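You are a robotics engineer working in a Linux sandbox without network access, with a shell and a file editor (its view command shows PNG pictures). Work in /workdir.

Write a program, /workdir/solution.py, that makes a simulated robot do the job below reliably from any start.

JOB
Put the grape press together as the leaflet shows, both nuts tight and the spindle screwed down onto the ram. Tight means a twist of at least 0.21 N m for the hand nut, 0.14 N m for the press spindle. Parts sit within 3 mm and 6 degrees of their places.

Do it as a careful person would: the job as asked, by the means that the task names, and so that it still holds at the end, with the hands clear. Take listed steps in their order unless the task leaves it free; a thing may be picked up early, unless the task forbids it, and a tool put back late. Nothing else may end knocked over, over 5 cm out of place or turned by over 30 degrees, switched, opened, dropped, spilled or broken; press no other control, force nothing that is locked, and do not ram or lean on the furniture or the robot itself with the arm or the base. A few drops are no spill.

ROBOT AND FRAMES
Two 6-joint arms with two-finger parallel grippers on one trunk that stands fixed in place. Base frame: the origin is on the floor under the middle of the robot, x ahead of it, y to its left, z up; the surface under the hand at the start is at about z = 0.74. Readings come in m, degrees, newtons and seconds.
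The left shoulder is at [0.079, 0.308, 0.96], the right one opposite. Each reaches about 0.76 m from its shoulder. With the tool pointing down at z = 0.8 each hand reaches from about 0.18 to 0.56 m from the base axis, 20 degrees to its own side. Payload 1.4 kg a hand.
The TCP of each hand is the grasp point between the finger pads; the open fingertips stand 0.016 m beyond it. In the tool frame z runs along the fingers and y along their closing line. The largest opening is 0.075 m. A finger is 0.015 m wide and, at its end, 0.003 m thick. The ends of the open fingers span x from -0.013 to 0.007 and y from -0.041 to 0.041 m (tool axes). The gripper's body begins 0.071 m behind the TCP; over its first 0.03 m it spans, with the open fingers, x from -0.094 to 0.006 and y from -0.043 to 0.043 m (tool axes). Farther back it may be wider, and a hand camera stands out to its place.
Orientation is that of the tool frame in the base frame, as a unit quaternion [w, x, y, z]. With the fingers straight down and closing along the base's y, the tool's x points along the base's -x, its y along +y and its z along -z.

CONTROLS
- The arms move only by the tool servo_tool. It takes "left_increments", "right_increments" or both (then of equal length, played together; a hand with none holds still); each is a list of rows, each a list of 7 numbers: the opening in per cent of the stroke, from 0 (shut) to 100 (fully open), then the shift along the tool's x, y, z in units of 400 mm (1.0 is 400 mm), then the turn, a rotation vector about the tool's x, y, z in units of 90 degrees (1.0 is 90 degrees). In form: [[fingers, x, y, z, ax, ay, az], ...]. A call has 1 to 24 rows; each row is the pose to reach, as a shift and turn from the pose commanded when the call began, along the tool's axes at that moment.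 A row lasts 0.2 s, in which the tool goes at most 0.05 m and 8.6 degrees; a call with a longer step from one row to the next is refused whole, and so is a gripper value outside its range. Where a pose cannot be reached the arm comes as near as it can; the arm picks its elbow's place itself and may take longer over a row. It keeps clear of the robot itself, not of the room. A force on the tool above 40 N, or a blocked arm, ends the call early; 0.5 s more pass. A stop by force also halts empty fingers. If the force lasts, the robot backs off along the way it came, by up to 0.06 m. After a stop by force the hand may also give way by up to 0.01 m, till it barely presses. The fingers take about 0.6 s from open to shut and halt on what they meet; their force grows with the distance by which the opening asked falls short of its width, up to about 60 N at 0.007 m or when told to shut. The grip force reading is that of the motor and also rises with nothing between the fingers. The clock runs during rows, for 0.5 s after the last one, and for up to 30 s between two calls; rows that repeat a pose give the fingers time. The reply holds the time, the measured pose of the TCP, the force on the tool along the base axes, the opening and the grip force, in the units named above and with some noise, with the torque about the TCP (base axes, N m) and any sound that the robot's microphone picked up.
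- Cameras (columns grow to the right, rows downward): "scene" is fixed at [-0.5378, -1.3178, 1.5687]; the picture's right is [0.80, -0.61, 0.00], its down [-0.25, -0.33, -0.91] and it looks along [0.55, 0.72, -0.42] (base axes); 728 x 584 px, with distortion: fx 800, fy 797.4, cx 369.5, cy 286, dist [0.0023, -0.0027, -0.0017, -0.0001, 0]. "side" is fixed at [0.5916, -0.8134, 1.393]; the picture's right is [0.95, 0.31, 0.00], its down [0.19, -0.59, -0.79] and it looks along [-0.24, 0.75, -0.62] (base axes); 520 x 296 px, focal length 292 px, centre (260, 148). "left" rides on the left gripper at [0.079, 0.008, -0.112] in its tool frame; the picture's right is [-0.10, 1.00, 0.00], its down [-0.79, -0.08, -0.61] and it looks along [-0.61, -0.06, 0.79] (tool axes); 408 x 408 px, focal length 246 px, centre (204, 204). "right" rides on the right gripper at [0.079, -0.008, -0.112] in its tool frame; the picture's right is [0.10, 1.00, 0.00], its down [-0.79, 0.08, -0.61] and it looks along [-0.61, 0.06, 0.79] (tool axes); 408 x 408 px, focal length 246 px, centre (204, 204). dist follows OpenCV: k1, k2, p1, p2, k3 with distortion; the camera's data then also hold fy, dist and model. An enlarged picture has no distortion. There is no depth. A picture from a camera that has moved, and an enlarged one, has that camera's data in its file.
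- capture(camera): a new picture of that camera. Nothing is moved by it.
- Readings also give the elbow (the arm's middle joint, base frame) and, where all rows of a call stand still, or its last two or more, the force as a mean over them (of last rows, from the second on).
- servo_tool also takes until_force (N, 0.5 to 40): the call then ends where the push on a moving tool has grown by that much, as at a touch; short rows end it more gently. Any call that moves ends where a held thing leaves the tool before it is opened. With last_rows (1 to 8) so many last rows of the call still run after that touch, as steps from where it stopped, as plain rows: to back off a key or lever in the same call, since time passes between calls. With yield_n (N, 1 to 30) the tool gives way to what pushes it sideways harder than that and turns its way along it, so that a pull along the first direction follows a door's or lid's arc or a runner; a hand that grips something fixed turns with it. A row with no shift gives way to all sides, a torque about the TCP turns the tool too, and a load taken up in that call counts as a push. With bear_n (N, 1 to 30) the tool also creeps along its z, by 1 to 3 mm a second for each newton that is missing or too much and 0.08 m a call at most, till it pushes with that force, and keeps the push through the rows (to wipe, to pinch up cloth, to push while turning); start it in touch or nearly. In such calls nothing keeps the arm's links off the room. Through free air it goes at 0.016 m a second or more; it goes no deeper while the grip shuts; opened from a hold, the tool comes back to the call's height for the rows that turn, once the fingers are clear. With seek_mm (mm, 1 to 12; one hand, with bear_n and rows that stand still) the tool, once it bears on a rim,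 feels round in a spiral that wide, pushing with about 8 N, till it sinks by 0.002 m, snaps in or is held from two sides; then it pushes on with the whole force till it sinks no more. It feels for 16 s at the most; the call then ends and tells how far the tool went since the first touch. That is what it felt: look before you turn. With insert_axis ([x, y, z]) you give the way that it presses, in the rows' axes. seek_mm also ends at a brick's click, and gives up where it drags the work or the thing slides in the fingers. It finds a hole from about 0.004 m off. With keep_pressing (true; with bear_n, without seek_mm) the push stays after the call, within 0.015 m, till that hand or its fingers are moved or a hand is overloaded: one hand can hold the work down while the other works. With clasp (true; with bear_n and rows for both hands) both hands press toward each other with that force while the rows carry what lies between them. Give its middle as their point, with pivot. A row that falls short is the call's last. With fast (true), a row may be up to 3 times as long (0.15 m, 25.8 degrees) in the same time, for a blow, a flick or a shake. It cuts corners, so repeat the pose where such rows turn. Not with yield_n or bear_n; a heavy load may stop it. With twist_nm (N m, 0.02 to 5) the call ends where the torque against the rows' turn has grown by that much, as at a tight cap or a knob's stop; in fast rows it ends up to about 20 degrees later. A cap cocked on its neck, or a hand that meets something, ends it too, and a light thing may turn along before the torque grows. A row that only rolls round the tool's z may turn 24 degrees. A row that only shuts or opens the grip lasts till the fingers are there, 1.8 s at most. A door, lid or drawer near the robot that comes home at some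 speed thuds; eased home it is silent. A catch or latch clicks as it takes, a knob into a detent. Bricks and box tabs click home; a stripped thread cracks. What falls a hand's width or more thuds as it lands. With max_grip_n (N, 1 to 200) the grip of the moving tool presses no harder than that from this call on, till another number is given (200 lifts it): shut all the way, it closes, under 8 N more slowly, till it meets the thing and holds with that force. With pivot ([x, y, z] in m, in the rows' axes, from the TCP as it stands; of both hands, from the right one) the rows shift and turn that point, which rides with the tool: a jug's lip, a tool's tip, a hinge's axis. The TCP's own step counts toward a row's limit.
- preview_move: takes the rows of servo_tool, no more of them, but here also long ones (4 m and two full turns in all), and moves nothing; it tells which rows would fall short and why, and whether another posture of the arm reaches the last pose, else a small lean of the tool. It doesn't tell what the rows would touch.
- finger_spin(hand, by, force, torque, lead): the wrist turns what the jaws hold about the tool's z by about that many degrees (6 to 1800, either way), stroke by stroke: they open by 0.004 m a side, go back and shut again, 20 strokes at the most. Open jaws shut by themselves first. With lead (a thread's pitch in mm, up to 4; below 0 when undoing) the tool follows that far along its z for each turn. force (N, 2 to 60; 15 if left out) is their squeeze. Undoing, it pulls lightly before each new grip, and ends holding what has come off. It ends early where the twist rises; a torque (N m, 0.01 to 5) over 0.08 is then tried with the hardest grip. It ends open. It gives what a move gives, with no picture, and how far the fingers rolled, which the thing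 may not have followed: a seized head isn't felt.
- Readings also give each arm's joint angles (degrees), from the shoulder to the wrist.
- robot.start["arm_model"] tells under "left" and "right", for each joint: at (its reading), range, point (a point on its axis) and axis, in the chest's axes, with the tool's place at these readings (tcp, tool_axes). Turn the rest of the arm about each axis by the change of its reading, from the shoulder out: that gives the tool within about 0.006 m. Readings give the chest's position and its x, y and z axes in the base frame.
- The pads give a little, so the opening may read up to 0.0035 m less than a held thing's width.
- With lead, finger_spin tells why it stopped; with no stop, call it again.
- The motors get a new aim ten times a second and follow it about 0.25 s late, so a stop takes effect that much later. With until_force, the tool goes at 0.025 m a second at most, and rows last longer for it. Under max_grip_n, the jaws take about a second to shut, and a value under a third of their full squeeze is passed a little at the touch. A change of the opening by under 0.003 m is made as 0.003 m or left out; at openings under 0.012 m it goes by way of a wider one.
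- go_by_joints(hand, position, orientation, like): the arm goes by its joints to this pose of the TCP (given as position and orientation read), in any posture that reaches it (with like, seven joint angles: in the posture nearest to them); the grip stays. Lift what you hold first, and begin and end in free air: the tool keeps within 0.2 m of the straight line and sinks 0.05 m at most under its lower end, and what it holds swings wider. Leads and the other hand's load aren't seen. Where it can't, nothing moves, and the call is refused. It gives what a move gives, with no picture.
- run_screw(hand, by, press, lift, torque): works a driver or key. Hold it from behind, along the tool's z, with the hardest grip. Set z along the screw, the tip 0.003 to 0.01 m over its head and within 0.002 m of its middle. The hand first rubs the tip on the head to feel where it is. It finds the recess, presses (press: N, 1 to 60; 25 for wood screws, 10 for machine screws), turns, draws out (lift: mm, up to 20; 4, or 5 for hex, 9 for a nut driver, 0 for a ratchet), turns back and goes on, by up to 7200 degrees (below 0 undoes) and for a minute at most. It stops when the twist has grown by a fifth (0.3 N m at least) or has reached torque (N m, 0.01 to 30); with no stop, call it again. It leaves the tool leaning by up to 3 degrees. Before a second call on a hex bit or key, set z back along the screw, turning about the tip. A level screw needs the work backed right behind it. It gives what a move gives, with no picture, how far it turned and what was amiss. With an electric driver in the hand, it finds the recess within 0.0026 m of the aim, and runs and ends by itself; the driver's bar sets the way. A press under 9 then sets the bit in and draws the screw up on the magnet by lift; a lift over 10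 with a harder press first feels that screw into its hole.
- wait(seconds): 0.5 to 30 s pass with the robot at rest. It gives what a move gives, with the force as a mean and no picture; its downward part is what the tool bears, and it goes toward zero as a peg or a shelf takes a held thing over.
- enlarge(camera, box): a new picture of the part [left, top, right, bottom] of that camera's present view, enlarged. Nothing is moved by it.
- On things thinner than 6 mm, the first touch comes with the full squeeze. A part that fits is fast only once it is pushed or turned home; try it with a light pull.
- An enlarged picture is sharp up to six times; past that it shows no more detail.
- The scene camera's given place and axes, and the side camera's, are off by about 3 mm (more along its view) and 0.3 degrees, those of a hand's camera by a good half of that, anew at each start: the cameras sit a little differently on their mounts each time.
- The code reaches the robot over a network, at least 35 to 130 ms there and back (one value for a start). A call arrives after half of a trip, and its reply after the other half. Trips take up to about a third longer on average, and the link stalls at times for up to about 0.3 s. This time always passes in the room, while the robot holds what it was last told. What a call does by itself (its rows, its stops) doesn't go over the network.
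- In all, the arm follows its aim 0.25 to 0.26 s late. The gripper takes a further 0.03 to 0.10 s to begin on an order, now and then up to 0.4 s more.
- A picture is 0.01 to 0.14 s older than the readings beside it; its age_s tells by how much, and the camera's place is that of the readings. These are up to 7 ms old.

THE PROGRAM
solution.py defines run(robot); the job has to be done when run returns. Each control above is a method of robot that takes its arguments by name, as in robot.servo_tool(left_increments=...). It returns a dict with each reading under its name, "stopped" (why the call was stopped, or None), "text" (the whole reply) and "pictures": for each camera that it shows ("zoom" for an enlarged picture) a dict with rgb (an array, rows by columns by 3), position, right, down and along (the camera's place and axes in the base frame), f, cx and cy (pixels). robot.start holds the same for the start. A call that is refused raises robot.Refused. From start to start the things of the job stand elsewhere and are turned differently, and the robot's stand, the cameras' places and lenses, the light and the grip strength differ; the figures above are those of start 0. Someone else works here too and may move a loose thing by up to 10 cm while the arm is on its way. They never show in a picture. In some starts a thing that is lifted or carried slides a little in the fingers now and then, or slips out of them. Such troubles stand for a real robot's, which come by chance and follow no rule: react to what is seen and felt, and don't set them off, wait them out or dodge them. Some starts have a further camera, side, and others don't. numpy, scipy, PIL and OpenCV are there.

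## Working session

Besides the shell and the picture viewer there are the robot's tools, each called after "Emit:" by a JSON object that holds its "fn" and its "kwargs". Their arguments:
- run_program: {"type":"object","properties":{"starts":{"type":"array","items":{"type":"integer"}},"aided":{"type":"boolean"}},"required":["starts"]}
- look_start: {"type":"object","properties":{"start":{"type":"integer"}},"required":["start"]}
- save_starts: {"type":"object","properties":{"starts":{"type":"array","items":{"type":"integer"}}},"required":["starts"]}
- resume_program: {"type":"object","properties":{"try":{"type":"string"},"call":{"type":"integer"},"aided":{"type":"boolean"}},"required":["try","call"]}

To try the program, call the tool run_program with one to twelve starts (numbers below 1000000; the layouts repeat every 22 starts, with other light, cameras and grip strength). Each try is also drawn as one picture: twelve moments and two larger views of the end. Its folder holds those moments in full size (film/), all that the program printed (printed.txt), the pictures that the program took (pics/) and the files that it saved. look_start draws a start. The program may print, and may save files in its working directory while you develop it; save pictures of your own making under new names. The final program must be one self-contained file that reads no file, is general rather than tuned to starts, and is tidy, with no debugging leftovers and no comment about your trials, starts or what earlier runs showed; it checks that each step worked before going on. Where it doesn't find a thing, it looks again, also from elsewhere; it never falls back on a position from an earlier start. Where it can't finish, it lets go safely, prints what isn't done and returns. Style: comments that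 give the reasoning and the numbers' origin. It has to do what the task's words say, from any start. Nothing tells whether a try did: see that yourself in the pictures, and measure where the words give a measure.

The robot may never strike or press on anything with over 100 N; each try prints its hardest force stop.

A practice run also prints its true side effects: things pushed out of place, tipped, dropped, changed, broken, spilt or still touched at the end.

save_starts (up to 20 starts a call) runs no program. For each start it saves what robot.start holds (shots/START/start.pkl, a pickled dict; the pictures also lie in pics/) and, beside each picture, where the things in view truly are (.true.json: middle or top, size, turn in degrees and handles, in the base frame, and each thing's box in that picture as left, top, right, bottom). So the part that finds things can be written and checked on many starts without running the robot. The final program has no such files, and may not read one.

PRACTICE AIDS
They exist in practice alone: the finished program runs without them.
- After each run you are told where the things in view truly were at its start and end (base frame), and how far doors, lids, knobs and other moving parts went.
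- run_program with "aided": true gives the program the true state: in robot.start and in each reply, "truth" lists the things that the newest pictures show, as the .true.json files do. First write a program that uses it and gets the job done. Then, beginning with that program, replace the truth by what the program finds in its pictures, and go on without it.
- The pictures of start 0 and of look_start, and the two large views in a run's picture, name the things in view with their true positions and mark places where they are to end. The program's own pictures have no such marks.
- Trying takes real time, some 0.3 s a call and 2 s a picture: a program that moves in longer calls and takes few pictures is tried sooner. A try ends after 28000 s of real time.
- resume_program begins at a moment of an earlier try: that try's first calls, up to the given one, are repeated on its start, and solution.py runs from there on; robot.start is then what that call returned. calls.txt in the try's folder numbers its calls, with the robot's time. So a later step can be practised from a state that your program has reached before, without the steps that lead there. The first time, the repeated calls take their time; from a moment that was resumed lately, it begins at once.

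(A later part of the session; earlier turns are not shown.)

```bash
cd /workdir && ls && wc -l src/*.py && cat build.sh && cat src/j_job.py
```

```text
build.sh
exp
mine
mont.py
old
pics
resume.sh
runs
shots
solution.py
src
start0
   122 src/a_math.py
   266 src/b_arm.py
   351 src/c_shapes.py
   297 src/d_vision.py
   112 src/e_kinds.py
   120 src/f_belief.py
   419 src/g_world.py
   228 src/h_plan.py
   334 src/i_work.py
   207 src/j_job.py
  2456 total
#!/bin/bash
cd /workdir; cat src/*.py "$@" > solution.py; python3 -m pyflakes solution.py 2>/dev/null | head; python3 -c "import ast;ast.parse(open('/workdir/solution.py').read())"


# ---------------------------------------------------------------------------
# The job
# ---------------------------------------------------------------------------
BAR_SEAT = FLOOR + TUBE_LENGTH
NUT_SEAT = BAR_SEAT + BAR_HEIGHT
RAM_TOP = FLOOR + DISH_FLOOR + RAM_HEIGHT
NUT_START, SPINDLE_START = 155, 130     # how far they slide down before their threads catch
TRIES = 10


class EyePair(Socket):
    """A staple's place follows the two eyes as they truly stand."""

    def __init__(self, pan, halves, side):
        super().__init__(pan, STAPLE, shift(0, side * EYE_Y * MM, (FLOOR + EYE_TOP - LEG) * MM), over(LEG), True)
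        self.halves = halves

    @property
    def pose(self):
        both = np.array([(EYE_X, y, EYE_TOP - LEG) for y in (-EYE_Y, EYE_Y)]) * MM
        eyes = np.vstack([apply(inv(self.owner.pose) @ half.pose, both) for half in self.halves])
        first, second = sorted(eyes[np.argsort(lengths(eyes - self.local[:3, 3]))[:2]].tolist())
        (x, y, _), (dx, dy, _) = np.add(first, second) / 2, np.subtract(second, first)
        return self.owner.pose @ placed(x, y, self.local[2, 3], math.atan2(dy, dx))


class Thread(Socket):
    """Where a knob is when it is tight. `start` is the place that it is screwed down from."""

    def __init__(self, owner, kind, x, tight, caught, top, pitch, torque):
        super().__init__(owner, kind, shift(x * MM, 0, tight * MM), guided=True)
        self.start = Socket(owner, kind, shift(x * MM, 0, caught * MM), over(top - caught), True)
        self.pitch, self.torque, self.tight = pitch * MM, torque, False


def leaflet_steps(world):
    """The places in the press, in the leaflet's order. Those of one step may be filled in any order."""
    pan, bar, sides = world.one(PAN), world.one(BAR), (-1, 1)

    def on_pan(kind, x, z, stops, guided=False, yaw=0):
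        return Socket(pan, kind, placed(x * MM, 0, z * MM, yaw), stops, guided)

    # A half has 2 to 3 mm of room between the dish (17 mm high) and the pan's ring (11.6 mm). It comes
    # down a little to the outside, clear of the dish and the other half, and moves in over the ring.
    sideways = (12, 95, 4), (12, 27, 2), (12, 14.5, 2), (0, 14.5, 1), (0, 2, 0.9)
    return [[on_pan(DISH, 0, FLOOR, [(0, 25, 4), (0, 11, 2.5), (0, 2, 0.8)])],
            [on_pan(HALF, 0, FLOOR, sideways, yaw=yaw) for yaw in (0, math.pi)],
            [EyePair(pan, world.all(HALF), side) for side in sides],
            [on_pan(RAM, 0, FLOOR + DISH_FLOOR, [(0, 92, 2.5), (0, 26, 2), (0, 16.5, 1.3), (0, 2, 0.9)])],
            [on_pan(TUBE, side * ROD_X, FLOOR, over(ROD_TOP - FLOOR), True) for side in sides],
            [on_pan(BAR, 0, BAR_SEAT, over(ROD_TOP - BAR_SEAT), True)],
            [Thread(pan, NUT, side * ROD_X, NUT_SEAT, NUT_START, ROD_TOP, 1.25, 0.21) for side in sides],
            [Thread(bar, SPINDLE, 0, RAM_TOP - BAR_SEAT, SPINDLE_START - BAR_SEAT, BAR_HEIGHT, 3, 0.14)]]


# Where to look for things: headings outward from each shoulder (degrees) and distances. The second round fills the gaps.
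LOOKOUTS = ([(-25, 0.25), (-60, 0.33), (-45, 0.55), (-8, 0.55), (30, 0.5), (25, 0.28)],
            [(70, 0.25), (110, 0.25), (68, 0.52), (12, 0.67), (10, 0.4), (-28, 0.67), (-30, 0.4), (-62, 0.5), (-45, 0.15), (0, 0.15)])


class Job:
    def __init__(self, robot):
        self.world = World(robot)
        self.planner = Planner(self.world)
        self.workers = {hand: Worker(self.world, self.planner, hand) for hand in self.world.hands}
        self.steps = leaflet_steps(self.world)
        self.shunned = {thing: [] for thing in self.world.things}
        self.puts = collections.Counter()
        self.steps_done = 0

    def worker(self, hand):
        """The hand's Worker, once the other arm is out of its way."""
        for other in self.workers.values():
            if other.hand is not hand:
                other.park()
        return self.workers[hand]

    def survey(self, kinds):
        """Looks at one spot after another until all things of these kinds are found. Leads come first."""
        world, visited = self.world, []
        spots = [(hand, hand.arm.base + distance * radial(hand.arm.sign * heading))
                 for lookouts in LOOKOUTS for hand in world.hands for heading, distance in lookouts]
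        if world.leads:
            spots.sort(key=lambda entry: min(norm((entry[1] - lead)[:2]) for lead in world.leads))
        while spots and not all(thing.known for kind in kinds for thing in world.all(kind)):
            while world.leads:
                lead = world.leads.pop()
                if len(visited) < 40 and all(norm((lead - spot)[:2]) > 0.07 for spot in visited):
                    spots.insert(0, (min(world.hands, key=lambda hand: norm(lead - hand.arm.base)), lead))
            hand, spot = spots.pop(0)
            world.thorough |= len(visited) >= 2 * len(LOOKOUTS[0])
            visited.append(spot)
            self.worker(hand).scout(spot)
        world.leads.clear()

    def seated(self, goal):
        """Whether a part sits in the place, with a margin to the 3 mm allowed that narrows with each try."""
        thing = self.world.sitter(goal)
        if not thing:
            return False
        miss = goal.miss(thing)
        aside = (adjoint(shift(*-thing.shape.middle * (X + Y))) @ miss)[:2]
        allowed = (2 + 0.5 * max(self.puts[goal] - 1, 0) + 2 * goal.guided) * MM
        return (max(norm(aside), abs(miss[5]) * thing.shape.radius * (not goal.guided)) < allowed
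                and miss[2] < 5 * MM and norm(miss[3:5]) < (5 + 3 * goal.guided) * DEG)

    def fill(self, goal):
        """Brings a part to its place in the press."""
        if goal not in self.world.sockets:
            self.world.sockets.append(goal)
        for _ in range(14):
            if self.seated(goal):
                return
            sitter = self.world.sitter(goal)
            loose = [thing for thing in self.world.all(goal.kind) if thing.known and thing.root is not goal.owner.root]
            routes = []
            for thing in [sitter] if sitter else [thing for thing in loose if thing.held] or loose:
                try:
                    routes.append((*self.planner.route(thing, goal, self.shunned[thing]), thing))
                except Trouble:
                    continue
            if not routes:
                raise Trouble(f"no {goal.kind.name} can be brought to its place")
            hand, grip, place, _, thing = min(routes, key=lambda route: route[3])
            worker = self.worker(hand)
            if thing.held:
                worker.put(thing, place)
                self.puts[place] += 1
            else:
                self.shunned[thing].append((hand, grip.square))
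                worker.pick(thing, grip)
                self.shunned[thing].pop()
        raise Trouble(f"the {goal.kind.name} doesn't stay in its place")

    def bring_near(self):
        """The crossbar's flat sides don't let the tool lean for reach. Where it is lacking, the pan is drawn nearer."""
        world, pan, bar = self.world, self.world.one(PAN), self.world.one(BAR)
        goal = next(step[0] for step in self.steps if step[0].kind is BAR)
        # Two tugs move the pan by under 30 mm and 20 degrees.
        while self.puts[pan] < 2 and min(self.planner.rate(hand, bar, goal, BAR.grips, True).min() for hand in world.hands) > 4.5:
            hand = min(world.hands, key=lambda hand: norm(hand.arm.base - pan.middle))
            side = apply(inv(pan.pose), hand.arm.base)[0]
            near_rod = [grip for grip in PAN.grips if grip.pose[0, 3] * side > 0]
            self.puts[pan] += 1
            self.worker(hand).tug(pan, near_rod[self.planner.rate(hand, pan, pan.place, near_rod).argmin()])

    def done(self, goal):
        return goal.tight if isinstance(goal, Thread) else self.seated(goal)

    def complete(self, goal):
        self.survey([PAN, goal.kind])
        if goal.kind is DISH and not any(worker.held for worker in self.workers.values()):
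            self.bring_near()
        if not isinstance(goal, Thread):
            return self.fill(goal)
        self.fill(goal.start)
        thing = self.world.sitter(goal.start)
        hand, grip, angles = self.planner.strokes(thing, goal)
        self.worker(hand).screw(thing, goal, grip, angles)

    def persist(self, action, *arguments, tries=TRIES):
        """Tries an action until it works. Returns what went wrong last if it never does."""
        reason = None
        for _ in range(tries):
            try:
                for worker in self.workers.values():
                    if reason and not worker.parked:
                        worker.retreat()
                return action(*arguments)
            except (Trouble, self.world.robot.Refused) as trouble:
                reason = str(trouble)
        return reason

    def clear_hands(self):
        """Sets down what a hand still holds, and parks both arms."""
        for hand, worker in self.workers.items():
            if worker.held:
                self.worker(hand).put(worker.held, self.planner.haven(worker.held))
        for worker in self.workers.values():
            worker.park()

    def assemble(self):
        """Returns why it had to stop, or None."""
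        self.persist(self.clear_hands)
        self.persist(self.survey, KINDS, tries=3)
        for step in self.steps[self.steps_done:]:
            if not self.world.one(PAN).known and (self.persist(self.survey, [PAN]) or not self.world.one(PAN).known):
                return "the pan isn't found"
            # The farther place comes first, so that no part is in the arm's way; then both are checked again.
            for goal in 2 * sorted(step, key=lambda goal: -apply(goal.pose, goal.kind.shape.middle)[0]):
                reason = not self.done(goal) and self.persist(self.complete, goal)
                if reason:
                    return reason
            self.steps_done += 1
        return None


def run(robot):
    job = Job(robot)
    reason = job.assemble()
    job.persist(job.clear_hands, tries=3)
    if reason:
        print(f"Not done: {', '.join(step[0].kind.name for step in job.steps[job.steps_done:])}, because {reason}.")
    else:
        print("The press is put together, with the nuts and the spindle tight.")
```

```bash
cd /workdir && cat src/i_work.py
```

```text
# ---------------------------------------------------------------------------
# What a hand can do
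# ---------------------------------------------------------------------------
FULL_GRIP = 200         # as max_grip_n, no limit
WRIST_FRICTION = 0.08   # N m; the most that the twist reads while a knob turns freely
CREEP = 3.6 * MM        # a step in tight spots
# How the tool has to stand for a spot to be in the middle of the picture's free part: the spot's distance
# from the shoulder, the tool's distance, its height and its lean. The tallest thing's top is at 1.0 m.
VANTAGE = np.array([[0.15, 0.18, 1.0, -8], [0.2, 0.2, 1.0, -3], [0.37, 0.29, 1.02, 10], [0.555, 0.38, 1.05, 22],
                    [0.67, 0.47, 1.05, 25]])
PARKED = 62, 0.2, 1.03, 10


class Worker:
    def __init__(self, world, planner, hand):
        self.world, self.planner, self.hand, self.arm = world, planner, hand, hand.arm
        self.parked = False
        self.gripped = 0        # the opening with which the part in the hand was taken

    @property
    def held(self):
        return next((thing for thing in self.world.known() if thing.parent is self.hand), None)

    # --- moving

    def joints(self, poses):
        """What the joints read when the tool truly is at these poses."""
        q = self.arm.joints(np.array(poses)) - self.hand.offset
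        if slack(q).min() < -2 * DEG:
            raise Trouble(f"the {self.arm.side} arm doesn't reach")
        self.parked = False
        return q

    def slide(self, T, step=10 * MM):
        """Takes the tool straight to a pose, by `step` a row. It strays by a few mm."""
        way = gap(self.hand.pose, T)
        count = math.ceil(max(norm(way[:3]), 0.15 * norm(way[3:]), 1e-6) / step)
        self.arm.follow(self.joints([nudged(self.hand.pose, way * (k + 1) / count) for k in range(count)]))

    def creep(self, T, way):
        """Takes the tool from `way` off a pose to that pose, in steps that each correct the last.

        Returns how far it is left behind. The arm is soft, so if something is in the way the tool just
        lags, pushing with about a newton for every 3 mm; what is then learnt of its friction is void.
        """
        learnt, lag = (self.arm.band.copy(), self.arm.band_doubt.copy()), 0
        for share in np.linspace(1, 0, math.ceil(norm(way) / CREEP) + 1)[1:]:
            self.arm.step(self.joints(shift(*way * share) @ T))
            lag = gap(T, self.hand.pose)[:3] @ unit(way)
            if lag > share * norm(way) + 1.6 * CREEP:
                break
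        self.arm.band, self.arm.band_doubt = learnt
        return lag

    def settle(self, T, within, tip=(0, 0, 0)):
        self.arm.settle(self.joints(T), within, tip)

    def travel(self, q):
        held, self.parked = self.held, False
        for via in Surroundings(self.world, self.hand).path(q, max(self.arm.opening, self.arm.width), held):
            self.arm.follow([via - self.hand.offset], 0.7 if held else 1.0)

    def roomy(self, T):
        """The nearest pose over T, straight up or up toward the shoulder, that has room to come and go."""
        inward = unit((self.arm.base - T[:3, 3]) * (X + Y))
        around, best = Surroundings(self.world, self.hand), []
        for way in (Z, Z + 0.5 * inward, Z + 1.5 * inward):
            rises = np.arange(0, 0.12, 0.008) / norm(way)
            poses = np.array([shift(*way * rise) @ T for rise in rises])
            q = self.arm.joints(poses)
            room = around.clearance(q, max(self.arm.opening, self.arm.width), self.held)
            reached = slack(q - self.hand.offset) > min(2 * DEG, slack(q[0] - self.hand.offset) - DEG)
            passable = np.minimum.accumulate(reached & (room > min(room[0], 5 * MM) - 1.5 * MM))
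            best += zip(np.minimum(room, ROOM)[passable] - 0.05 * rises[passable] * norm(way) ** 2, poses[passable])
        return max(best, key=lambda entry: entry[0])[1]

    def rise(self):
        T = self.roomy(self.hand.pose)
        if norm(gap(self.hand.pose, T)) > 4 * MM:
            self.slide(T)

    def retreat(self):
        """Gets the hand out of wherever a step has failed, and checks that it still holds its part."""
        self.arm.relax()
        if self.held:
            self.arm.fingers(0)
            if self.arm.opening < self.gripped / 2:
                self.world.lose(self.held)
                self.arm.carry(0)
        elif self.arm.width == 0:
            self.arm.fingers(self.arm.opening + GAP)
        if not self.held and Surroundings(self.world, self.hand).clearance(self.hand.q[None], self.arm.opening)[0] < ROOM / 2:
            self.slide(self.hand.pose @ shift(0, 0, -REACH_IN), 7 * MM)
        self.rise()

    def posture(self, heading, distance, height, lean):
        yaw = self.arm.sign * heading * DEG
        place = self.arm.base[:2] + distance * radial(yaw / DEG)[:2]
        return self.arm.joints(placed(*place, height, yaw) @ turn(Y * (180 - lean) * DEG))

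    def park(self):
        if not self.parked:
            self.rise()
            self.travel(self.posture(*PARKED))
            self.parked = True

    # --- looking

    def scout(self, spot):
        """Looks at a spot on the table for the things that are missing."""
        x, y, _ = spot - self.arm.base
        heading = np.clip(self.arm.sign * math.atan2(y, x) / DEG, -65, 110)
        if not self.held:
            self.arm.width = 10 * MM
        self.rise()
        self.travel(self.posture(heading, *(np.interp(math.hypot(x, y), VANTAGE[:, 0], row) for row in VANTAGE.T[1:])))
        self.world.look(self.hand)
        self.world.search(self.hand)

    def glance(self, thing, place=None, margin=0.012):
        """Measures a thing closely, and with it what it is to be put on. True if the thing was seen."""
        points = apply(thing.pose, thing.shape.skin)
        base = [other for other in self.world.known([thing]) if place and place.owner and other.root is place.owner.root]
        if place and place.guided:
            points = np.vstack([points, points - Z * 0.02])
        return thing in self.world.look(self.hand, base + [thing], np.vstack([points + margin, points - margin]))

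    def study(self, thing, place=None):
        """A glance that has to show where the thing is."""
        world = self.world
        seen = self.glance(thing, place)
        for swing in (12, 35):
            if not seen and thing.held:
                # It may have slid, or swung about the line between the pads.
                world.belief.loosen(thing, along_own(thing.pose, spread((4, 1, 4), (3, swing, 3)), self.hand.pose))
                seen = self.glance(thing, place, 0.025)
        if not seen:
            if thing.known and not thing.held:
                world.lose(thing)
            raise Trouble(f"the {thing.kind.name} isn't seen where it should be")
        # Its place may be out of the picture, as long as other things there tell where it is.
        if place and place.owner and not (place.owner.known and world.doubt(thing, place.owner) < 4 * MM):
            raise Trouble(f"the {place.owner.kind.name} isn't seen where it should be")

    # --- taking and putting

    def best_turn(self, thing, place, grip):
        costs = self.planner.rate(self.hand, thing, place, [grip], spare=0.3)[0]
        if costs.min() == np.inf:
            raise Trouble(f"no room for the hand at the {thing.kind.name}")
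        return thing.kind.turns[costs.argmin()]

    def reach_for(self, thing, grip, spin):
        """Brings the open fingers round a thing. `spin` is the one of its equal turns to take it by."""
        def target(back):
            return thing.place.pose @ spin @ grip.pose @ shift(0, 0, -back)

        planned, known = target(0), self.world.known()
        self.arm.width = Surroundings(self.world, self.hand).opening(planned, grip.width)
        self.travel(self.arm.joints(self.roomy(target(REACH_IN))))
        self.study(thing)
        if len(self.world.known()) < len(known) or norm(gap(planned, target(0)) * [1, 1, 1, 0.1, 0.1, 0.1]) > 20 * MM:
            raise Trouble("something has been moved")
        self.slide(target(REACH_IN))
        self.settle(target(REACH_IN), 1.5 * MM)
        self.study(thing)
        self.settle(target(REACH_IN), 2 * MM)
        self.slide(target(0), 5 * MM)
        self.settle(target(0), 1.2 * MM)

    def pick(self, thing, grip):
        place = thing.place
        spin = self.best_turn(thing, place, grip)
        self.reach_for(thing, grip, spin)
        self.arm.fingers(0, max_grip_n=FULL_GRIP)
        if abs(self.arm.opening - grip.square.width + 1.5 * MM) > 5 * MM:
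            self.let_go(grip.width)
            raise Trouble(f"the fingers didn't shut on the {thing.kind.name} as they should")
        self.world.grasp(self.hand, thing, grip.square)
        self.gripped = self.arm.opening
        start = self.hand.pose
        for stop in place.way[::-1] if place.owner and not place.guided else place.way[:1]:
            self.slide(shift(*stop) @ start, 8 * MM)
        self.rise()
        self.glance(thing)

    def let_go(self, width):
        """Opens the fingers and draws them back."""
        self.arm.carry(0)
        self.arm.relax()
        self.arm.fingers(width + GAP)
        self.slide(self.hand.pose @ shift(0, 0, -REACH_IN), 7 * MM)

    def put(self, thing, place):
        spin = self.best_turn(thing, place, thing.grip)

        def target(stop):
            return shift(*stop) @ place.pose @ spin @ thing.grip.pose

        def line_up(stop, within):
            for _ in range(4):
                self.study(thing, place)
                off = gap(self.hand.pose @ inv(thing.grip.pose), shift(*stop) @ place.pose @ spin)
                if max(norm(off[:2]), abs(off[2]) / 2, thing.shape.radius * abs(off[5]), 0.04 * norm(off[3:])) < within:
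                    break
                self.settle(target(stop), 0.8 * within, thing.local[:3, 3])
                # Over a short way the readings are as good as another look.
                if norm(off[:3]) < 3 * within:
                    break

        def go_in(aside):
            last = None
            for stop, within in zip(place.way, place.stops[:, 2]):
                stop = stop + aside
                if last is None or norm(last - stop) > 15 * MM:
                    self.slide(target(stop), 8 * MM)
                    self.settle(target(stop), within, thing.local[:3, 3])
                elif self.creep(target(stop), last - stop) > CREEP:
                    return False
                line_up(stop, within)
                last = stop
            return self.lower(target(aside), last - aside)

        self.travel(self.arm.joints(self.roomy(target(place.way[0]))))
        self.study(thing, place)
        # What the pictures say may be off, most of all along the line of sight, so later tries aim a little aside.
        sight = unit(gap(self.world.cameras[self.hand].pose, place.pose)[:3] * (X + Y))
        asides = np.array([(0, 0), (0, 0), (1.5, 0), (-1.5, 0), (0, 1.2), (0, -1.2), (3, 0), (-3, 0)]) * MM
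        for aside in asides @ [sight, np.cross(Z, sight)] if place.guided else np.zeros((3, 3)):
            if go_in(aside):
                break
            self.slide(shift(0, 0, 8 * MM) @ self.hand.pose, 4 * MM)
        else:
            self.slide(target(place.way[0]), 8 * MM)
            raise Trouble(f"the {thing.kind.name} doesn't go down into its place")
        width = thing.grip.width
        self.world.release(thing, place)
        self.let_go(width)
        self.study(thing, place)
        self.world.bed(thing, place)
        self.rise()

    def lower(self, T, way):
        """Lowers a part from `way` over its seat until it stands on it. False if it is held up."""
        height = norm(way)
        if height > 25 * MM:
            if self.creep(shift(*way - Z * 3 * CREEP) @ T, Z * 3 * CREEP) > 1.3 * CREEP:
                return False
            # From here on the rod leads it.
            for height in np.linspace(height - 3 * CREEP, 5 * MM, 2 + int(height / 0.05))[1:]:
                self.slide(shift(*unit(way) * height) @ T, 6 * MM)
                if gap(T, self.hand.pose)[2] > height + 10 * MM:
                    return False
        # Pushed farther than this, the soft wrist would slide the part aside. Whatever it could catch on is over 10 mm high.
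        beyond = 1 * MM
        return self.creep(shift(0, 0, -beyond) @ T, unit(way) * (height + beyond)) < beyond + 6 * MM

    def tug(self, pan, grip):
        """Draws the pan a little toward the shoulder by one of its rods."""
        self.reach_for(pan, grip, UPRIGHT)
        self.clutch(pan, FULL_GRIP)
        start, way = self.hand.pose, unit((self.arm.base - self.hand.pose[:3, 3]) * (X + Y))
        # The pan slides at some 10 N, by which time the soft arm's command is 30 mm ahead.
        for _ in range(12):
            self.arm.send([shift(*way * step * MM) @ self.arm.command for step in (3, 6, 6)])
            drawn = gap(start, self.hand.pose)[:3] * (X + Y)
            if norm(drawn) > 25 * MM:
                break
        # A plate of this size, pulled at a rod, swings about a point half as far beyond its middle.
        lever = (start[:3, 3] - pan.pose[:3, 3]) * (X + Y) * 1.5
        swing = np.cross(lever, drawn) / (lever @ lever)
        pan.local = shift(*drawn) @ turn(swing, start[:3, 3]) @ pan.local
        self.world.belief.loosen(pan, pan.play(5, 4))
        self.let_go(grip.width)
        self.study(pan)
        self.rise()

    def clutch(self, thing, force):
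        """Shuts the fingers on a thing that stays where it is."""
        self.arm.fingers(0, max_grip_n=force)
        if abs(self.arm.opening - thing.kind.grips[0].width) > 4 * MM:
            raise Trouble(f"the fingers didn't shut on the {thing.kind.name} as they should")

    # --- screwing

    def screw(self, thing, thread, grip, angles):
        """Turns a knob down its thread in strokes through `angles`, until it is tight."""
        def poses(angles):
            top, left = thing.place.pose, max(0, thread.miss(thing)[2])
            sunk = np.clip(thread.pitch * (angles[0] - angles) / math.tau, 0, left)
            axis = placed(*thread.pose[:2, 3], top[2, 3], yaw_of(top))
            return [axis @ placed(0, 0, -down, angle) @ grip.pose for down, angle in zip(sunk, angles)]

        def stiff(path):
            # The pads' friction is about 1, so they slip at half as much again as the twist that is asked for.
            self.clutch(thing, max(6, 1.5 * thread.torque / thing.kind.grips[0].width))
            return self.arm.follow(self.joints(path[1:]), twist_nm=0.3) or self.arm.torque[2] > 1.5 * WRIST_FRICTION

        def tight(path):
            # A hard grip doesn't creep, so at rest the reading tells the twist, to within the wrist's friction.
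            self.clutch(thing, 45)
            for T in path[1:]:
                self.arm.follow(self.joints([T]))
                if self.arm.torque[2] > 1.6 * thread.torque + WRIST_FRICTION:
                    return True
            return False

        self.reach_for(thing, grip, turn(Z * angles[0]))
        turns = max(0, thread.miss(thing)[2]) / thread.pitch
        down = False
        for stroke in range(int(1.5 * turns * math.tau / (angles[0] - angles[-1])) + 6):
            run = angles[0] - np.arange(0, 40, 4) * DEG if down else angles
            path = poses(run)
            thread.tight, down = (tight(path), False) if down else (False, stiff(path))
            reached = np.argmin([norm(gap(T, self.hand.pose)[3:]) for T in path])
            thing.local = thing.local @ placed(0, 0, gap(path[0], path[reached])[2], run[reached] - run[0])
            self.world.belief.loosen(thing, spread((0.1, 0.1, 0.3 * thread.pitch / MM), (0.1, 0.1, 20)))
            thread.start.local = shift(0, 0, thread.miss(thing)[2]) @ thread.local
            if thread.tight:
                break
            self.arm.relax()
            self.arm.fingers(grip.width + GAP)
            self.arm.follow(self.joints(poses(run[reached::-1])))
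            if stroke % 3 == 2 and self.glance(thing, thread):
                down |= thread.miss(thing)[2] < 0.2 * MM
            self.settle(poses(angles)[0], (1.2 if down else 2.5) * MM)
        self.let_go(grip.width)
        self.glance(thing, thread)
        self.rise()
        thread.tight = thread.tight and thread.miss(thing)[2] < 3 * MM
        if not thread.tight:
            raise Trouble(f"the {thing.kind.name} doesn't get tight on its seat")
```

```bash
cd /workdir && cat src/h_plan.py src/e_kinds.py
```

```text
# ---------------------------------------------------------------------------
# Planning: which hand takes a part how, where it changes grip, and how the arm gets there
# ---------------------------------------------------------------------------
ROOM = 20 * MM          # kept on the way; the arm strays by up to half as much from its path
GAP = 12 * MM           # how much wider than a part the fingers open
REACH_IN = 32 * MM      # from this far back the fingers go in straight
REGRIP = 2.5            # the cost of setting a part down and taking it up again


class Surroundings:
    """All that an arm has to keep clear of, leaving out the things in `but`."""

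    def __init__(self, world, hand, but=()):
        self.hand = hand
        self.solids = [world.trunk] + [(thing.shape, thing.pose) for thing in world.known(but) if not thing.held]
        other = next(h for h in world.hands if h is not hand)
        self.other = [balls[FINGERS:] for balls in other.arm.balls(other.q, other.arm.opening)]

    def balls(self, q, opening):
        """The arm's balls; those of body and links, which were measured more coarsely, are made larger."""
        centres, radii = self.hand.arm.balls(q, opening)
        return centres, radii + np.where(np.arange(len(radii)) < FINGERS, 0, radii / 5)

    @staticmethod
    def distance(centres, radii, solids):
        """The least distance of each set of balls from the solids, up to a little over ROOM."""
        least = np.full(centres.shape[:-1], 1.5 * ROOM)
        radii = np.broadcast_to(radii, least.shape)
        for shape, pose in solids:
            local = apply(inv(pose), centres)
            near = np.maximum(shape.bounds[0] - local, local - shape.bounds[1]).max(axis=-1) < radii + least
            least[near] = np.minimum(least[near], shape.distance(local[near]) - radii[near])
        return least.min(axis=-1)

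    def clearance(self, q, opening, held=None):
        """How far the arm and what it holds are from everything else, for a stack of postures."""
        centres, radii = self.balls(q, opening)
        apart = (lengths(centres[:, FINGERS:, None] - self.other[0]) - self.other[1]).min(axis=-1) - radii[FINGERS:]
        if held:
            T = self.hand.arm.tool(q) @ held.local
            centres = np.concatenate([centres, held.shape.skin @ T[:, :3, :3].swapaxes(1, 2) + T[:, None, :3, 3]], axis=1)
            radii = np.r_[radii, np.zeros(len(held.shape.skin))]
        return np.minimum.reduce([self.distance(centres, radii, self.solids), apart.min(axis=-1),
                                  (centres[..., 2] - radii).min(axis=-1) - TABLE])

    def opening(self, tool, width):
        """The opening that gives the fingers the most room on their way in to a pose."""
        q = self.hand.arm.joints(np.array([tool @ shift(0, 0, -back) for back in np.linspace(0, REACH_IN, 5)]))
        openings = np.minimum(width + GAP * np.array([0.7, 1, 1.3, 1.6, 2]), STROKE)
        rooms = [self.distance(*(part[..., :FINGERS, :] if part.ndim > 1 else part[:FINGERS] for part in self.balls(q, opening)),
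                               self.solids).min() - opening / 20 for opening in openings]
        return openings[np.argmax(rooms)]

    def path(self, goal, opening, held=None):
        """Postures to go through from the present one to the goal: straight if that is clear, else by higher ones."""
        arm, ends = self.hand.arm, np.array([self.hand.q, goal])
        raised = [(1 - share) * ends[0] + share * ends[1] + np.array([0, -back, fold, back - fold - tip, 0, 0]) * DEG
                  for share in (0, 0.5, 1) for back in (6, 14, 28, 45) for fold in (-12, 5, 25) for tip in (0, 20)]
        nodes = np.vstack([ends, np.clip(raised, LOWEST + 3 * DEG, HIGHEST - 3 * DEG)])
        tight, places = self.clearance(ends, opening, held), arm.tool(ends)[:, :3, 3]

        def clear(q, room):
            # Next to its ends the way may be as narrow as they are.
            away = lengths(arm.tool(q)[:, None, :3, 3] - places)
            return self.clearance(q, opening, held) > np.minimum(room, (tight - 1.5 * MM + 0.15 * away).min(axis=1))

        for room in (ROOM, ROOM / 2):
            free = nodes[clear(nodes, room)]
            costs = lengths((free[:, None] - free) * [1, 1, 1, 0.6, 0.5, 0.3]) + 0.2
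            tried = set()
            while len(tried) < 150:
                total, before = shortest_path(costs, indices=0, return_predecessors=True)
                if total[1] == np.inf:
                    break
                way = [1]
                while way[0]:
                    way.insert(0, before[way[0]])
                legs = [leg for leg in zip(way, way[1:]) if leg not in tried]
                if not legs:
                    return list(free[way[1:]])
                i, j = legs[0]
                tried.add((i, j))
                if not clear(np.linspace(free[i], free[j], 3 + int(norm(free[j] - free[i]) / (2.5 * DEG))), room).all():
                    costs[i, j] = costs[j, i] = np.inf
        raise Trouble(f"the {arm.side} arm finds no clear way")


class Planner:
    def __init__(self, world):
        self.world = world

    def rate(self, hand, thing, place, grips, roughly=False, spare=1.0):
        """The cost of each grip on the thing at a place, for each of its equal turns; inf where it won't do.

        `roughly` asks only whether the arm reaches; `spare` scales the margins asked for.
        """
        tools = place.pose @ thing.kind.turns @ np.array([grip.pose for grip in grips])[:, None]
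        # The pads are to lie beside the part, not over and under it.
        askew = np.abs(tools[..., 2, 1])
        costs = np.where(askew < 0.6, 4 * askew + [[grip.cost] for grip in grips], np.inf)
        fit = np.nonzero(costs < np.inf)
        # The empty hand comes and goes along its fingers, the part along the place's way.
        poses = [tools[fit] @ shift(0, 0, -back) for back in ((0,) if roughly else (0, 0.4 * REACH_IN, REACH_IN))]
        poses += [shift(*stop) @ tools[fit] for stop in place.way[:1 if roughly else None]]
        q = hand.arm.joints(np.stack(poses, axis=1))
        loose = slack(q - hand.offset).min(axis=1)
        # A stretched arm is softer, and a wrist bent far sideways follows less well.
        stretch = ramp(q[:, 0, 2], 75 * DEG, LOWEST[2]) + (q[:, 0, 4] / HIGHEST[4]) ** 2
        own = np.where(loose > spare * 2.5 * DEG, stretch + 2 * ramp(loose, 14 * DEG, 2.5 * DEG) ** 2, np.inf)
        if not roughly:
            around = Surroundings(self.world, hand, [thing])
            widths = np.array([grip.width for grip in grips])[fit[0]]
            for width in set(widths):
                some = (widths == width) & (own < np.inf)
                centres, radii = around.balls(q[some], width + GAP)
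                room = around.distance(centres, radii, around.solids).min(axis=1, initial=1)
                # The open fingers also have to get past the part itself, which looks the same at every turn.
                itself = around.distance(centres[:, :3], radii, [(thing.shape, place.pose)]).min(axis=1, initial=1)
                table = (centres[:, 0, :, 2] - radii).min(axis=1, initial=1) - TABLE
                own[some] += np.where(np.minimum.reduce([room, itself, table]) > (spare - 0.5) * 3 * MM,
                                      3 * ramp(room, 14 * MM, 0) ** 2 + 2 * ramp(itself, 4.5 * MM, 1.5 * MM), np.inf)
            if place.owner:
                landmarks = apply(place.owner.root.pose, place.owner.root.shape.skin[:60])
                own += 2 * ramp(self.world.cameras[hand].shows(shift(*place.way[-1]) @ tools[fit], landmarks), 0.15, 0)
        costs[fit] += own
        return costs

    def spare_places(self, thing):
        """Where the thing can be set down between grips: in its holder, or on the table amid the other things."""
        kind, others = thing.kind, self.world.known([thing])
        places = [rack for rack in self.world.racks
                  if rack.kind is kind and rack.owner.known and self.world.sitter(rack) in (None, thing)]
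        points = np.vstack([apply(other.pose, other.shape.skin) for other in self.world.known() if not other.held])
        table = cv2.convexHull(points[points[:, 2] < TABLE + 0.03, :2].astype(np.float32))
        cells = np.array([(x, y, 0) for x in np.arange(0.22, 0.66, 0.035) for y in np.arange(-0.45, 0.75, 0.035)
                          if cv2.pointPolygonTest(table, (float(x), float(y)), True) > 0.6 * kind.shape.radius])
        solids = [(other.shape, other.pose) for other in others]
        for rest, wobble in zip(kind.rests + kind.falls, kind.wobbles):
            for pose in kind.lying(30, [rest]):
                room = Surroundings.distance(apply(pose, kind.shape.skin[:60]) + cells[:, None], 0, solids)
                places += [Socket(None, kind, shift(*cell) @ pose, wobble=wobble) for cell in cells[room > ROOM]]
        return places

    def haven(self, thing):
        """The nearest spare place in which the hand can set down what it holds."""
        for place in sorted(self.spare_places(thing), key=lambda place: norm(gap(thing.pose, place.pose)[:3]) + place.wobble):
            if self.rate(thing.parent, thing, place, [thing.grip], spare=0.4).min() < np.inf:
                return place
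        raise Trouble(f"there is no place to set the {thing.kind.name} down")

    def takes(self, thing, shunned):
        """For each hand and grip: the cost of taking the thing where it is, and the Grip to go in with."""
        place, grips, found = thing.place, thing.kind.grips, []
        for hand in self.world.hands:
            found += zip(self.rate(hand, thing, place, grips).min(axis=1), grips)
        if min(cost for cost, _ in found) > 4:
            for k, (hand, grip) in enumerate(itertools.product(self.world.hands, grips)):
                costs = self.rate(hand, thing, place, grip.makeshifts, spare=0.6).min(axis=1) + 1
                if costs.min() < found[k][0]:
                    found[k] = costs.min(), grip.makeshifts[costs.argmin()]
        return [(cost + 4 * shunned.count((hand, grip.square)), grip)
                for (cost, grip), hand in zip(found, np.repeat(self.world.hands, len(grips)))]

    def route(self, thing, goal, shunned=()):
        """The first leg of the best way to the goal: the hand, its Grip, the place to go to, and the whole cost.

        Each pair in `shunned` is a hand and a Grip that have failed on this thing.
        """
        kind, hands = thing.kind, self.world.hands
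        holds = list(itertools.product(hands, kind.grips))
        if thing.held:
            first = [(np.inf, None)] * len(holds) + [(0, thing.grip)]
            holds.append((thing.parent, thing.grip))
        else:
            first = self.takes(thing, list(shunned))

        def row(place, roughly):
            costs = [self.rate(hand, thing, place, kind.grips, roughly).min(axis=1) for hand in hands]
            if thing.held:
                # A part that is in the hand already is worth narrower margins.
                costs.append(self.rate(thing.parent, thing, place, [holds[-1][1]], roughly, 0.4).min(axis=1))
            return np.concatenate(costs) + (place is not goal) * (REGRIP + place.wobble) / 2

        taking = np.array([cost for cost, _ in first])
        places, costs = [goal], row(goal, False)[None]
        if (taking + costs[0]).min() > taking.min() + costs[0].min() + REGRIP or np.isinf(taking + costs[0]).all():
            places += self.spare_places(thing)
            costs = np.array([costs[0]] + [row(place, True) for place in places[1:]])
        # Places are checked for room only once the best way leads through them.
        checked = np.arange(len(places)) == 0
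        while True:
            onward, steps = np.where(np.arange(len(places)) == 0, 0, np.inf), []
            for _ in range(3):
                totals = costs + onward[:, None]
                by_hold = totals.min(axis=0)
                steps.append((totals.argmin(axis=0), (costs + by_hold).argmin(axis=1)))
                onward[1:] = (costs + by_hold).min(axis=1)[1:]
            hold, total = (taking + by_hold).argmin(), (taking + by_hold).min()
            if total == np.inf:
                raise Trouble(f"no hand gets the {kind.name} to its place")
            way = [steps[-1][0][hold]]
            for next_place, next_hold in steps[-2::-1]:
                way.append(next_place[next_hold[way[-1]]] if way[-1] else 0)
            if checked[way].all():
                return holds[hold][0], first[hold][1], places[way[0]], total
            for k in way:
                if not checked[k]:
                    costs[k], checked[k] = row(places[k], False), True
            # The longer the search, the more an unchecked place has to promise.
            costs[~checked] += 0.01

    def strokes(self, thing, thread):
        """The hand, the Grip and the turns to go through, clockwise, that screw a knob down in few and easy strokes."""
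        kind, options = thing.kind, []
        wide = [Grip(grip.pose, min(grip.width + GAP, STROKE - GAP), grip.cost) for grip in kind.grips
                if grip.width > 0.03 and grip.pose[2, 2] < -0.3]
        ends = [Socket(None, kind, kind.stance(pose), [(0, 0, 0)]) for pose in (thing.pose, thread.pose)]
        for hand in self.world.hands:
            costs = np.maximum(*[self.rate(hand, thing, place, wide) for place in ends])
            for (grip, row), first, count in itertools.product(zip(wide, costs), range(len(kind.turns)), range(3, 14)):
                run = first - np.arange(count)
                options.append((row[run].mean() + 12 / (count - 1), hand, grip, run * math.tau / len(kind.turns)))
        cost, *best = min(options, key=lambda option: option[0])
        if cost == np.inf:
            raise Trouble(f"no hand can turn the {kind.name}")
        return best


# ---------------------------------------------------------------------------
# The kinds of things: how they lie on the table, and where the fingers can take them
# ---------------------------------------------------------------------------
TABLE = 0.74
UPRIGHT = np.eye(4)
LEANS = range(-50, 71, 10)
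LEVEL = [side * lean for side in (-1, 1) for lean in range(50, 141, 15)]     # for a round part that lies on its side


def tipped(axis, degrees, height):
    """A way to lie: tipped about an axis, with the origin that many mm over the table."""
    return shift(0, 0, height * MM) @ turn(axis * degrees * DEG)


class Grip:
    """A pose of the tool in a part's frame, with the part's width there."""

    def __init__(self, pose, width, cost=0.0, square=None):
        self.pose, self.width, self.cost, self.square = pose, width, cost, square or self

    @cached_property
    def makeshifts(self):
        """The same grip a little askew or shallower, for tight spots. Shutting the fingers squares the part up."""
        grips = []
        for tip, cant, twist, back in itertools.product((0, 5), (0, -12, 12, -22, 22), (0, -15, 15, -30, 30), (0, 3)):
            askew = turn(Z * twist * DEG) @ turn(np.array([cant, -tip, 0]) * DEG, Z * 8 * MM)
            back += abs(cant) * DEG * self.width / MM / 3
            grips.append(Grip(self.pose @ askew @ shift(0, 0, -back * MM), self.width + (abs(cant) + abs(twist) / 2) / 8 * MM,
                              self.cost + (abs(cant) + abs(twist)) / 8 + back / 4, self))
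        return grips


def grips(point, yaw, leans, depth, width, cost=0.0):
    """Grips with the pads on either side of `point` (mm), which lies `depth` beyond the TCP.

    The tool leans about its closing line, which gains reach. Leaning backward costs more: it puts the
    fingers between the camera and the part's lower end.
    """
    return [Grip(placed(*np.array(point) * MM, yaw * DEG) @ turn(Y * (180 - lean) * DEG) @ shift(0, 0, -depth * MM),
                 width * MM, cost + min(abs(lean), 90) * (0.01 if lean > 0 else 0.04)) for lean in leans]


class Kind:
    """`period` is the turn about its z (degrees) after which it looks the same; 0 for a smooth round thing.

    `rests` are the ways it usually lies, `falls` those after a fall. It may be set down in the first few of
    them, at the costs given in `wobbles`.
    `mass` (kg) is reckoned from how far it makes the arm sag.
    """

    def __init__(self, name, shape, count, period, mass=0.0, rests=(UPRIGHT,), falls=(), grips=(), wobbles=(0,)):
        self.name, self.shape, self.count, self.period, self.mass = name, shape, count, period, mass
        self.rests, self.falls, self.grips, self.wobbles = list(rests), list(falls), grips, wobbles
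        self.round = period < 90
        self.turns = spins(2, np.arange(0, 360, 15 if self.round else period) * DEG)    # all as good as each other
        self.stuff = int(np.bincount(shape.stuff, TELLING[shape.stuff]).argmax())

    def lying(self, step, rests):
        """Its poses on the table, `step` degrees apart, each with its middle over the origin."""
        poses = []
        for rest in rests:
            standing = abs(rest[2, 2]) > 0.99
            yaws = np.arange(0, max(self.period, 1) if standing else 360, step)
            rolls = (0, self.period / 2) if self.round and self.period and not standing else (0,)
            for yaw, roll in itertools.product(yaws, rolls):
                pose = turn(Z * yaw * DEG) @ rest @ turn(Z * roll * DEG)
                poses.append(shift(*-apply(pose, self.shape.middle)[:2], TABLE) @ pose)
        return poses

    def stance(self, pose):
        """The pose with a round thing's roll taken out, so that its y lies level."""
        if not self.round:
            return pose
        axis, T = pose[:3, 2], pose.copy()
        T[:3, 1] = unit(np.cross(axis, X) if abs(axis[2]) > 0.9 else np.cross(Z, axis))
        T[:3, 0] = np.cross(T[:3, 1], axis)
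        return T


# The grips keep the fingertips 3 mm or more over what the part stands on, at any lean.
PAN = Kind("pan", pan_shape(), 1, 360,
           grips=[g for x in (-ROD_X, ROD_X) for yaw in range(0, 360, 20) for g in grips((x, 0, 65), yaw, (50, 60), 0, 10)])
LEAFLET = Kind("leaflet", leaflet_shape(), 1, 360, rests=[tipped(X, 60, 5)])
HOLDER = Kind("parts holder", holder_shape(), 1, 360)
TUBE_STAND = Kind("spacer holder", tube_stand_shape(), 1, 180)
DISH = Kind("strainer dish", dish_shape(), 1, 0, 0.06,
            grips=[g for y in (-53.5, 53.5) for g in grips((0, y, 13), 0, LEANS[4:], 10, 3)])
SIEVE = sieve_shape()
HALF = Kind("basket half", half_shape(), 2, 360, 0.17, falls=[tipped(Y, 90, 66.3), tipped(Y, -90, -1.4)],
            grips=[g for stave in range(-60, 61, 20) for side in (-90, 90)
                   for g in grips(61.7 * radial(stave) + Z * 75, stave + side, LEANS[4:], 4, 8, abs(stave) / 60)]
            + [g for y in (-71, 71) for yaw in (0, 180) for g in grips((EYE_X, y, 72), yaw, LEANS[6:], 6, 29, 4)])
STAPLE = Kind("staple", staple_shape(), 2, 180, 0.03, [UPRIGHT, tipped(X, 90, 6)], wobbles=(7, 0.5),
              grips=grips((0, 0, 31.5), 90, range(-30, 31, 10), 9.5, 32) + grips((0, 0, 34), 0, LEANS, 10, 12, 0.5)
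              + [g for side in (-1, 1) for g in grips((0, -2.5 * side, 31.5), 90, side * np.arange(40, 131, 10), 11, 32)]
              + grips((0, 0, 37.7), 0, LEANS[5:], 10, 12, 1.5))
RAM = Kind("ram", ram_shape(), 1, 0, 0.12, falls=[tipped(Y, 111, 50.8)], wobbles=(0, 1),
           grips=grips((0, 0, 88), 0, LEANS, 4, 30) + grips((0, 0, 85), 0, LEVEL, 6, 30, 2))
TUBE = Kind("spacer tube", tube_shape(), 2, 0, 0.05, falls=[tipped(Y, 90, 9.5)], wobbles=(1, 2),
            grips=grips((0, 0, 100), 0, LEANS, 4, 19) + grips((0, 0, 80), 0, LEANS, 4, 19, 0.7)
            + grips((0, 0, 85), 0, LEVEL, 10, 19, 2))
BAR = Kind("crossbar", bar_shape(), 1, 180, 0.2,
           grips=[g for x in (0, -20, 20, -40, 40, -60, 60) for g in grips((x, 0, 15), 0, LEANS[1:10], 5, 30, abs(x) / 15)])
NUT = Kind("nut", nut_shape(), 2, 45, 0.02, falls=[tipped(Y, 90, 16), tipped(X, 180, NUT_HEIGHT)], wobbles=(0, 3),
           grips=grips((0, 0, 11.5), 0, LEANS, 10, 31) + grips((0, 0, 9), 0, [*LEVEL, -170, -150, 150, 170], 11, 31, 2))
SPINDLE = Kind("spindle", spindle_shape(), 1, 60, 0.07, [tipped(Y, 73, 5), tipped(X, 180, SPINDLE_LENGTH), UPRIGHT],
               grips=grips((0, 0, 74.5), 0, range(-110, 131, 10), 6, 48)
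               + [g for z in (25, 42) for side in (-1, 1) for g in grips((0, 0, z), 0, side * np.arange(50, 141, 10), 10, 11, 1)])
# Large things first: once they are known, their pieces can't be taken for small ones.
KINDS = PAN, LEAFLET, HALF, RAM, BAR, HOLDER, DISH, TUBE_STAND, TUBE, SPINDLE, NUT, STAPLE
```

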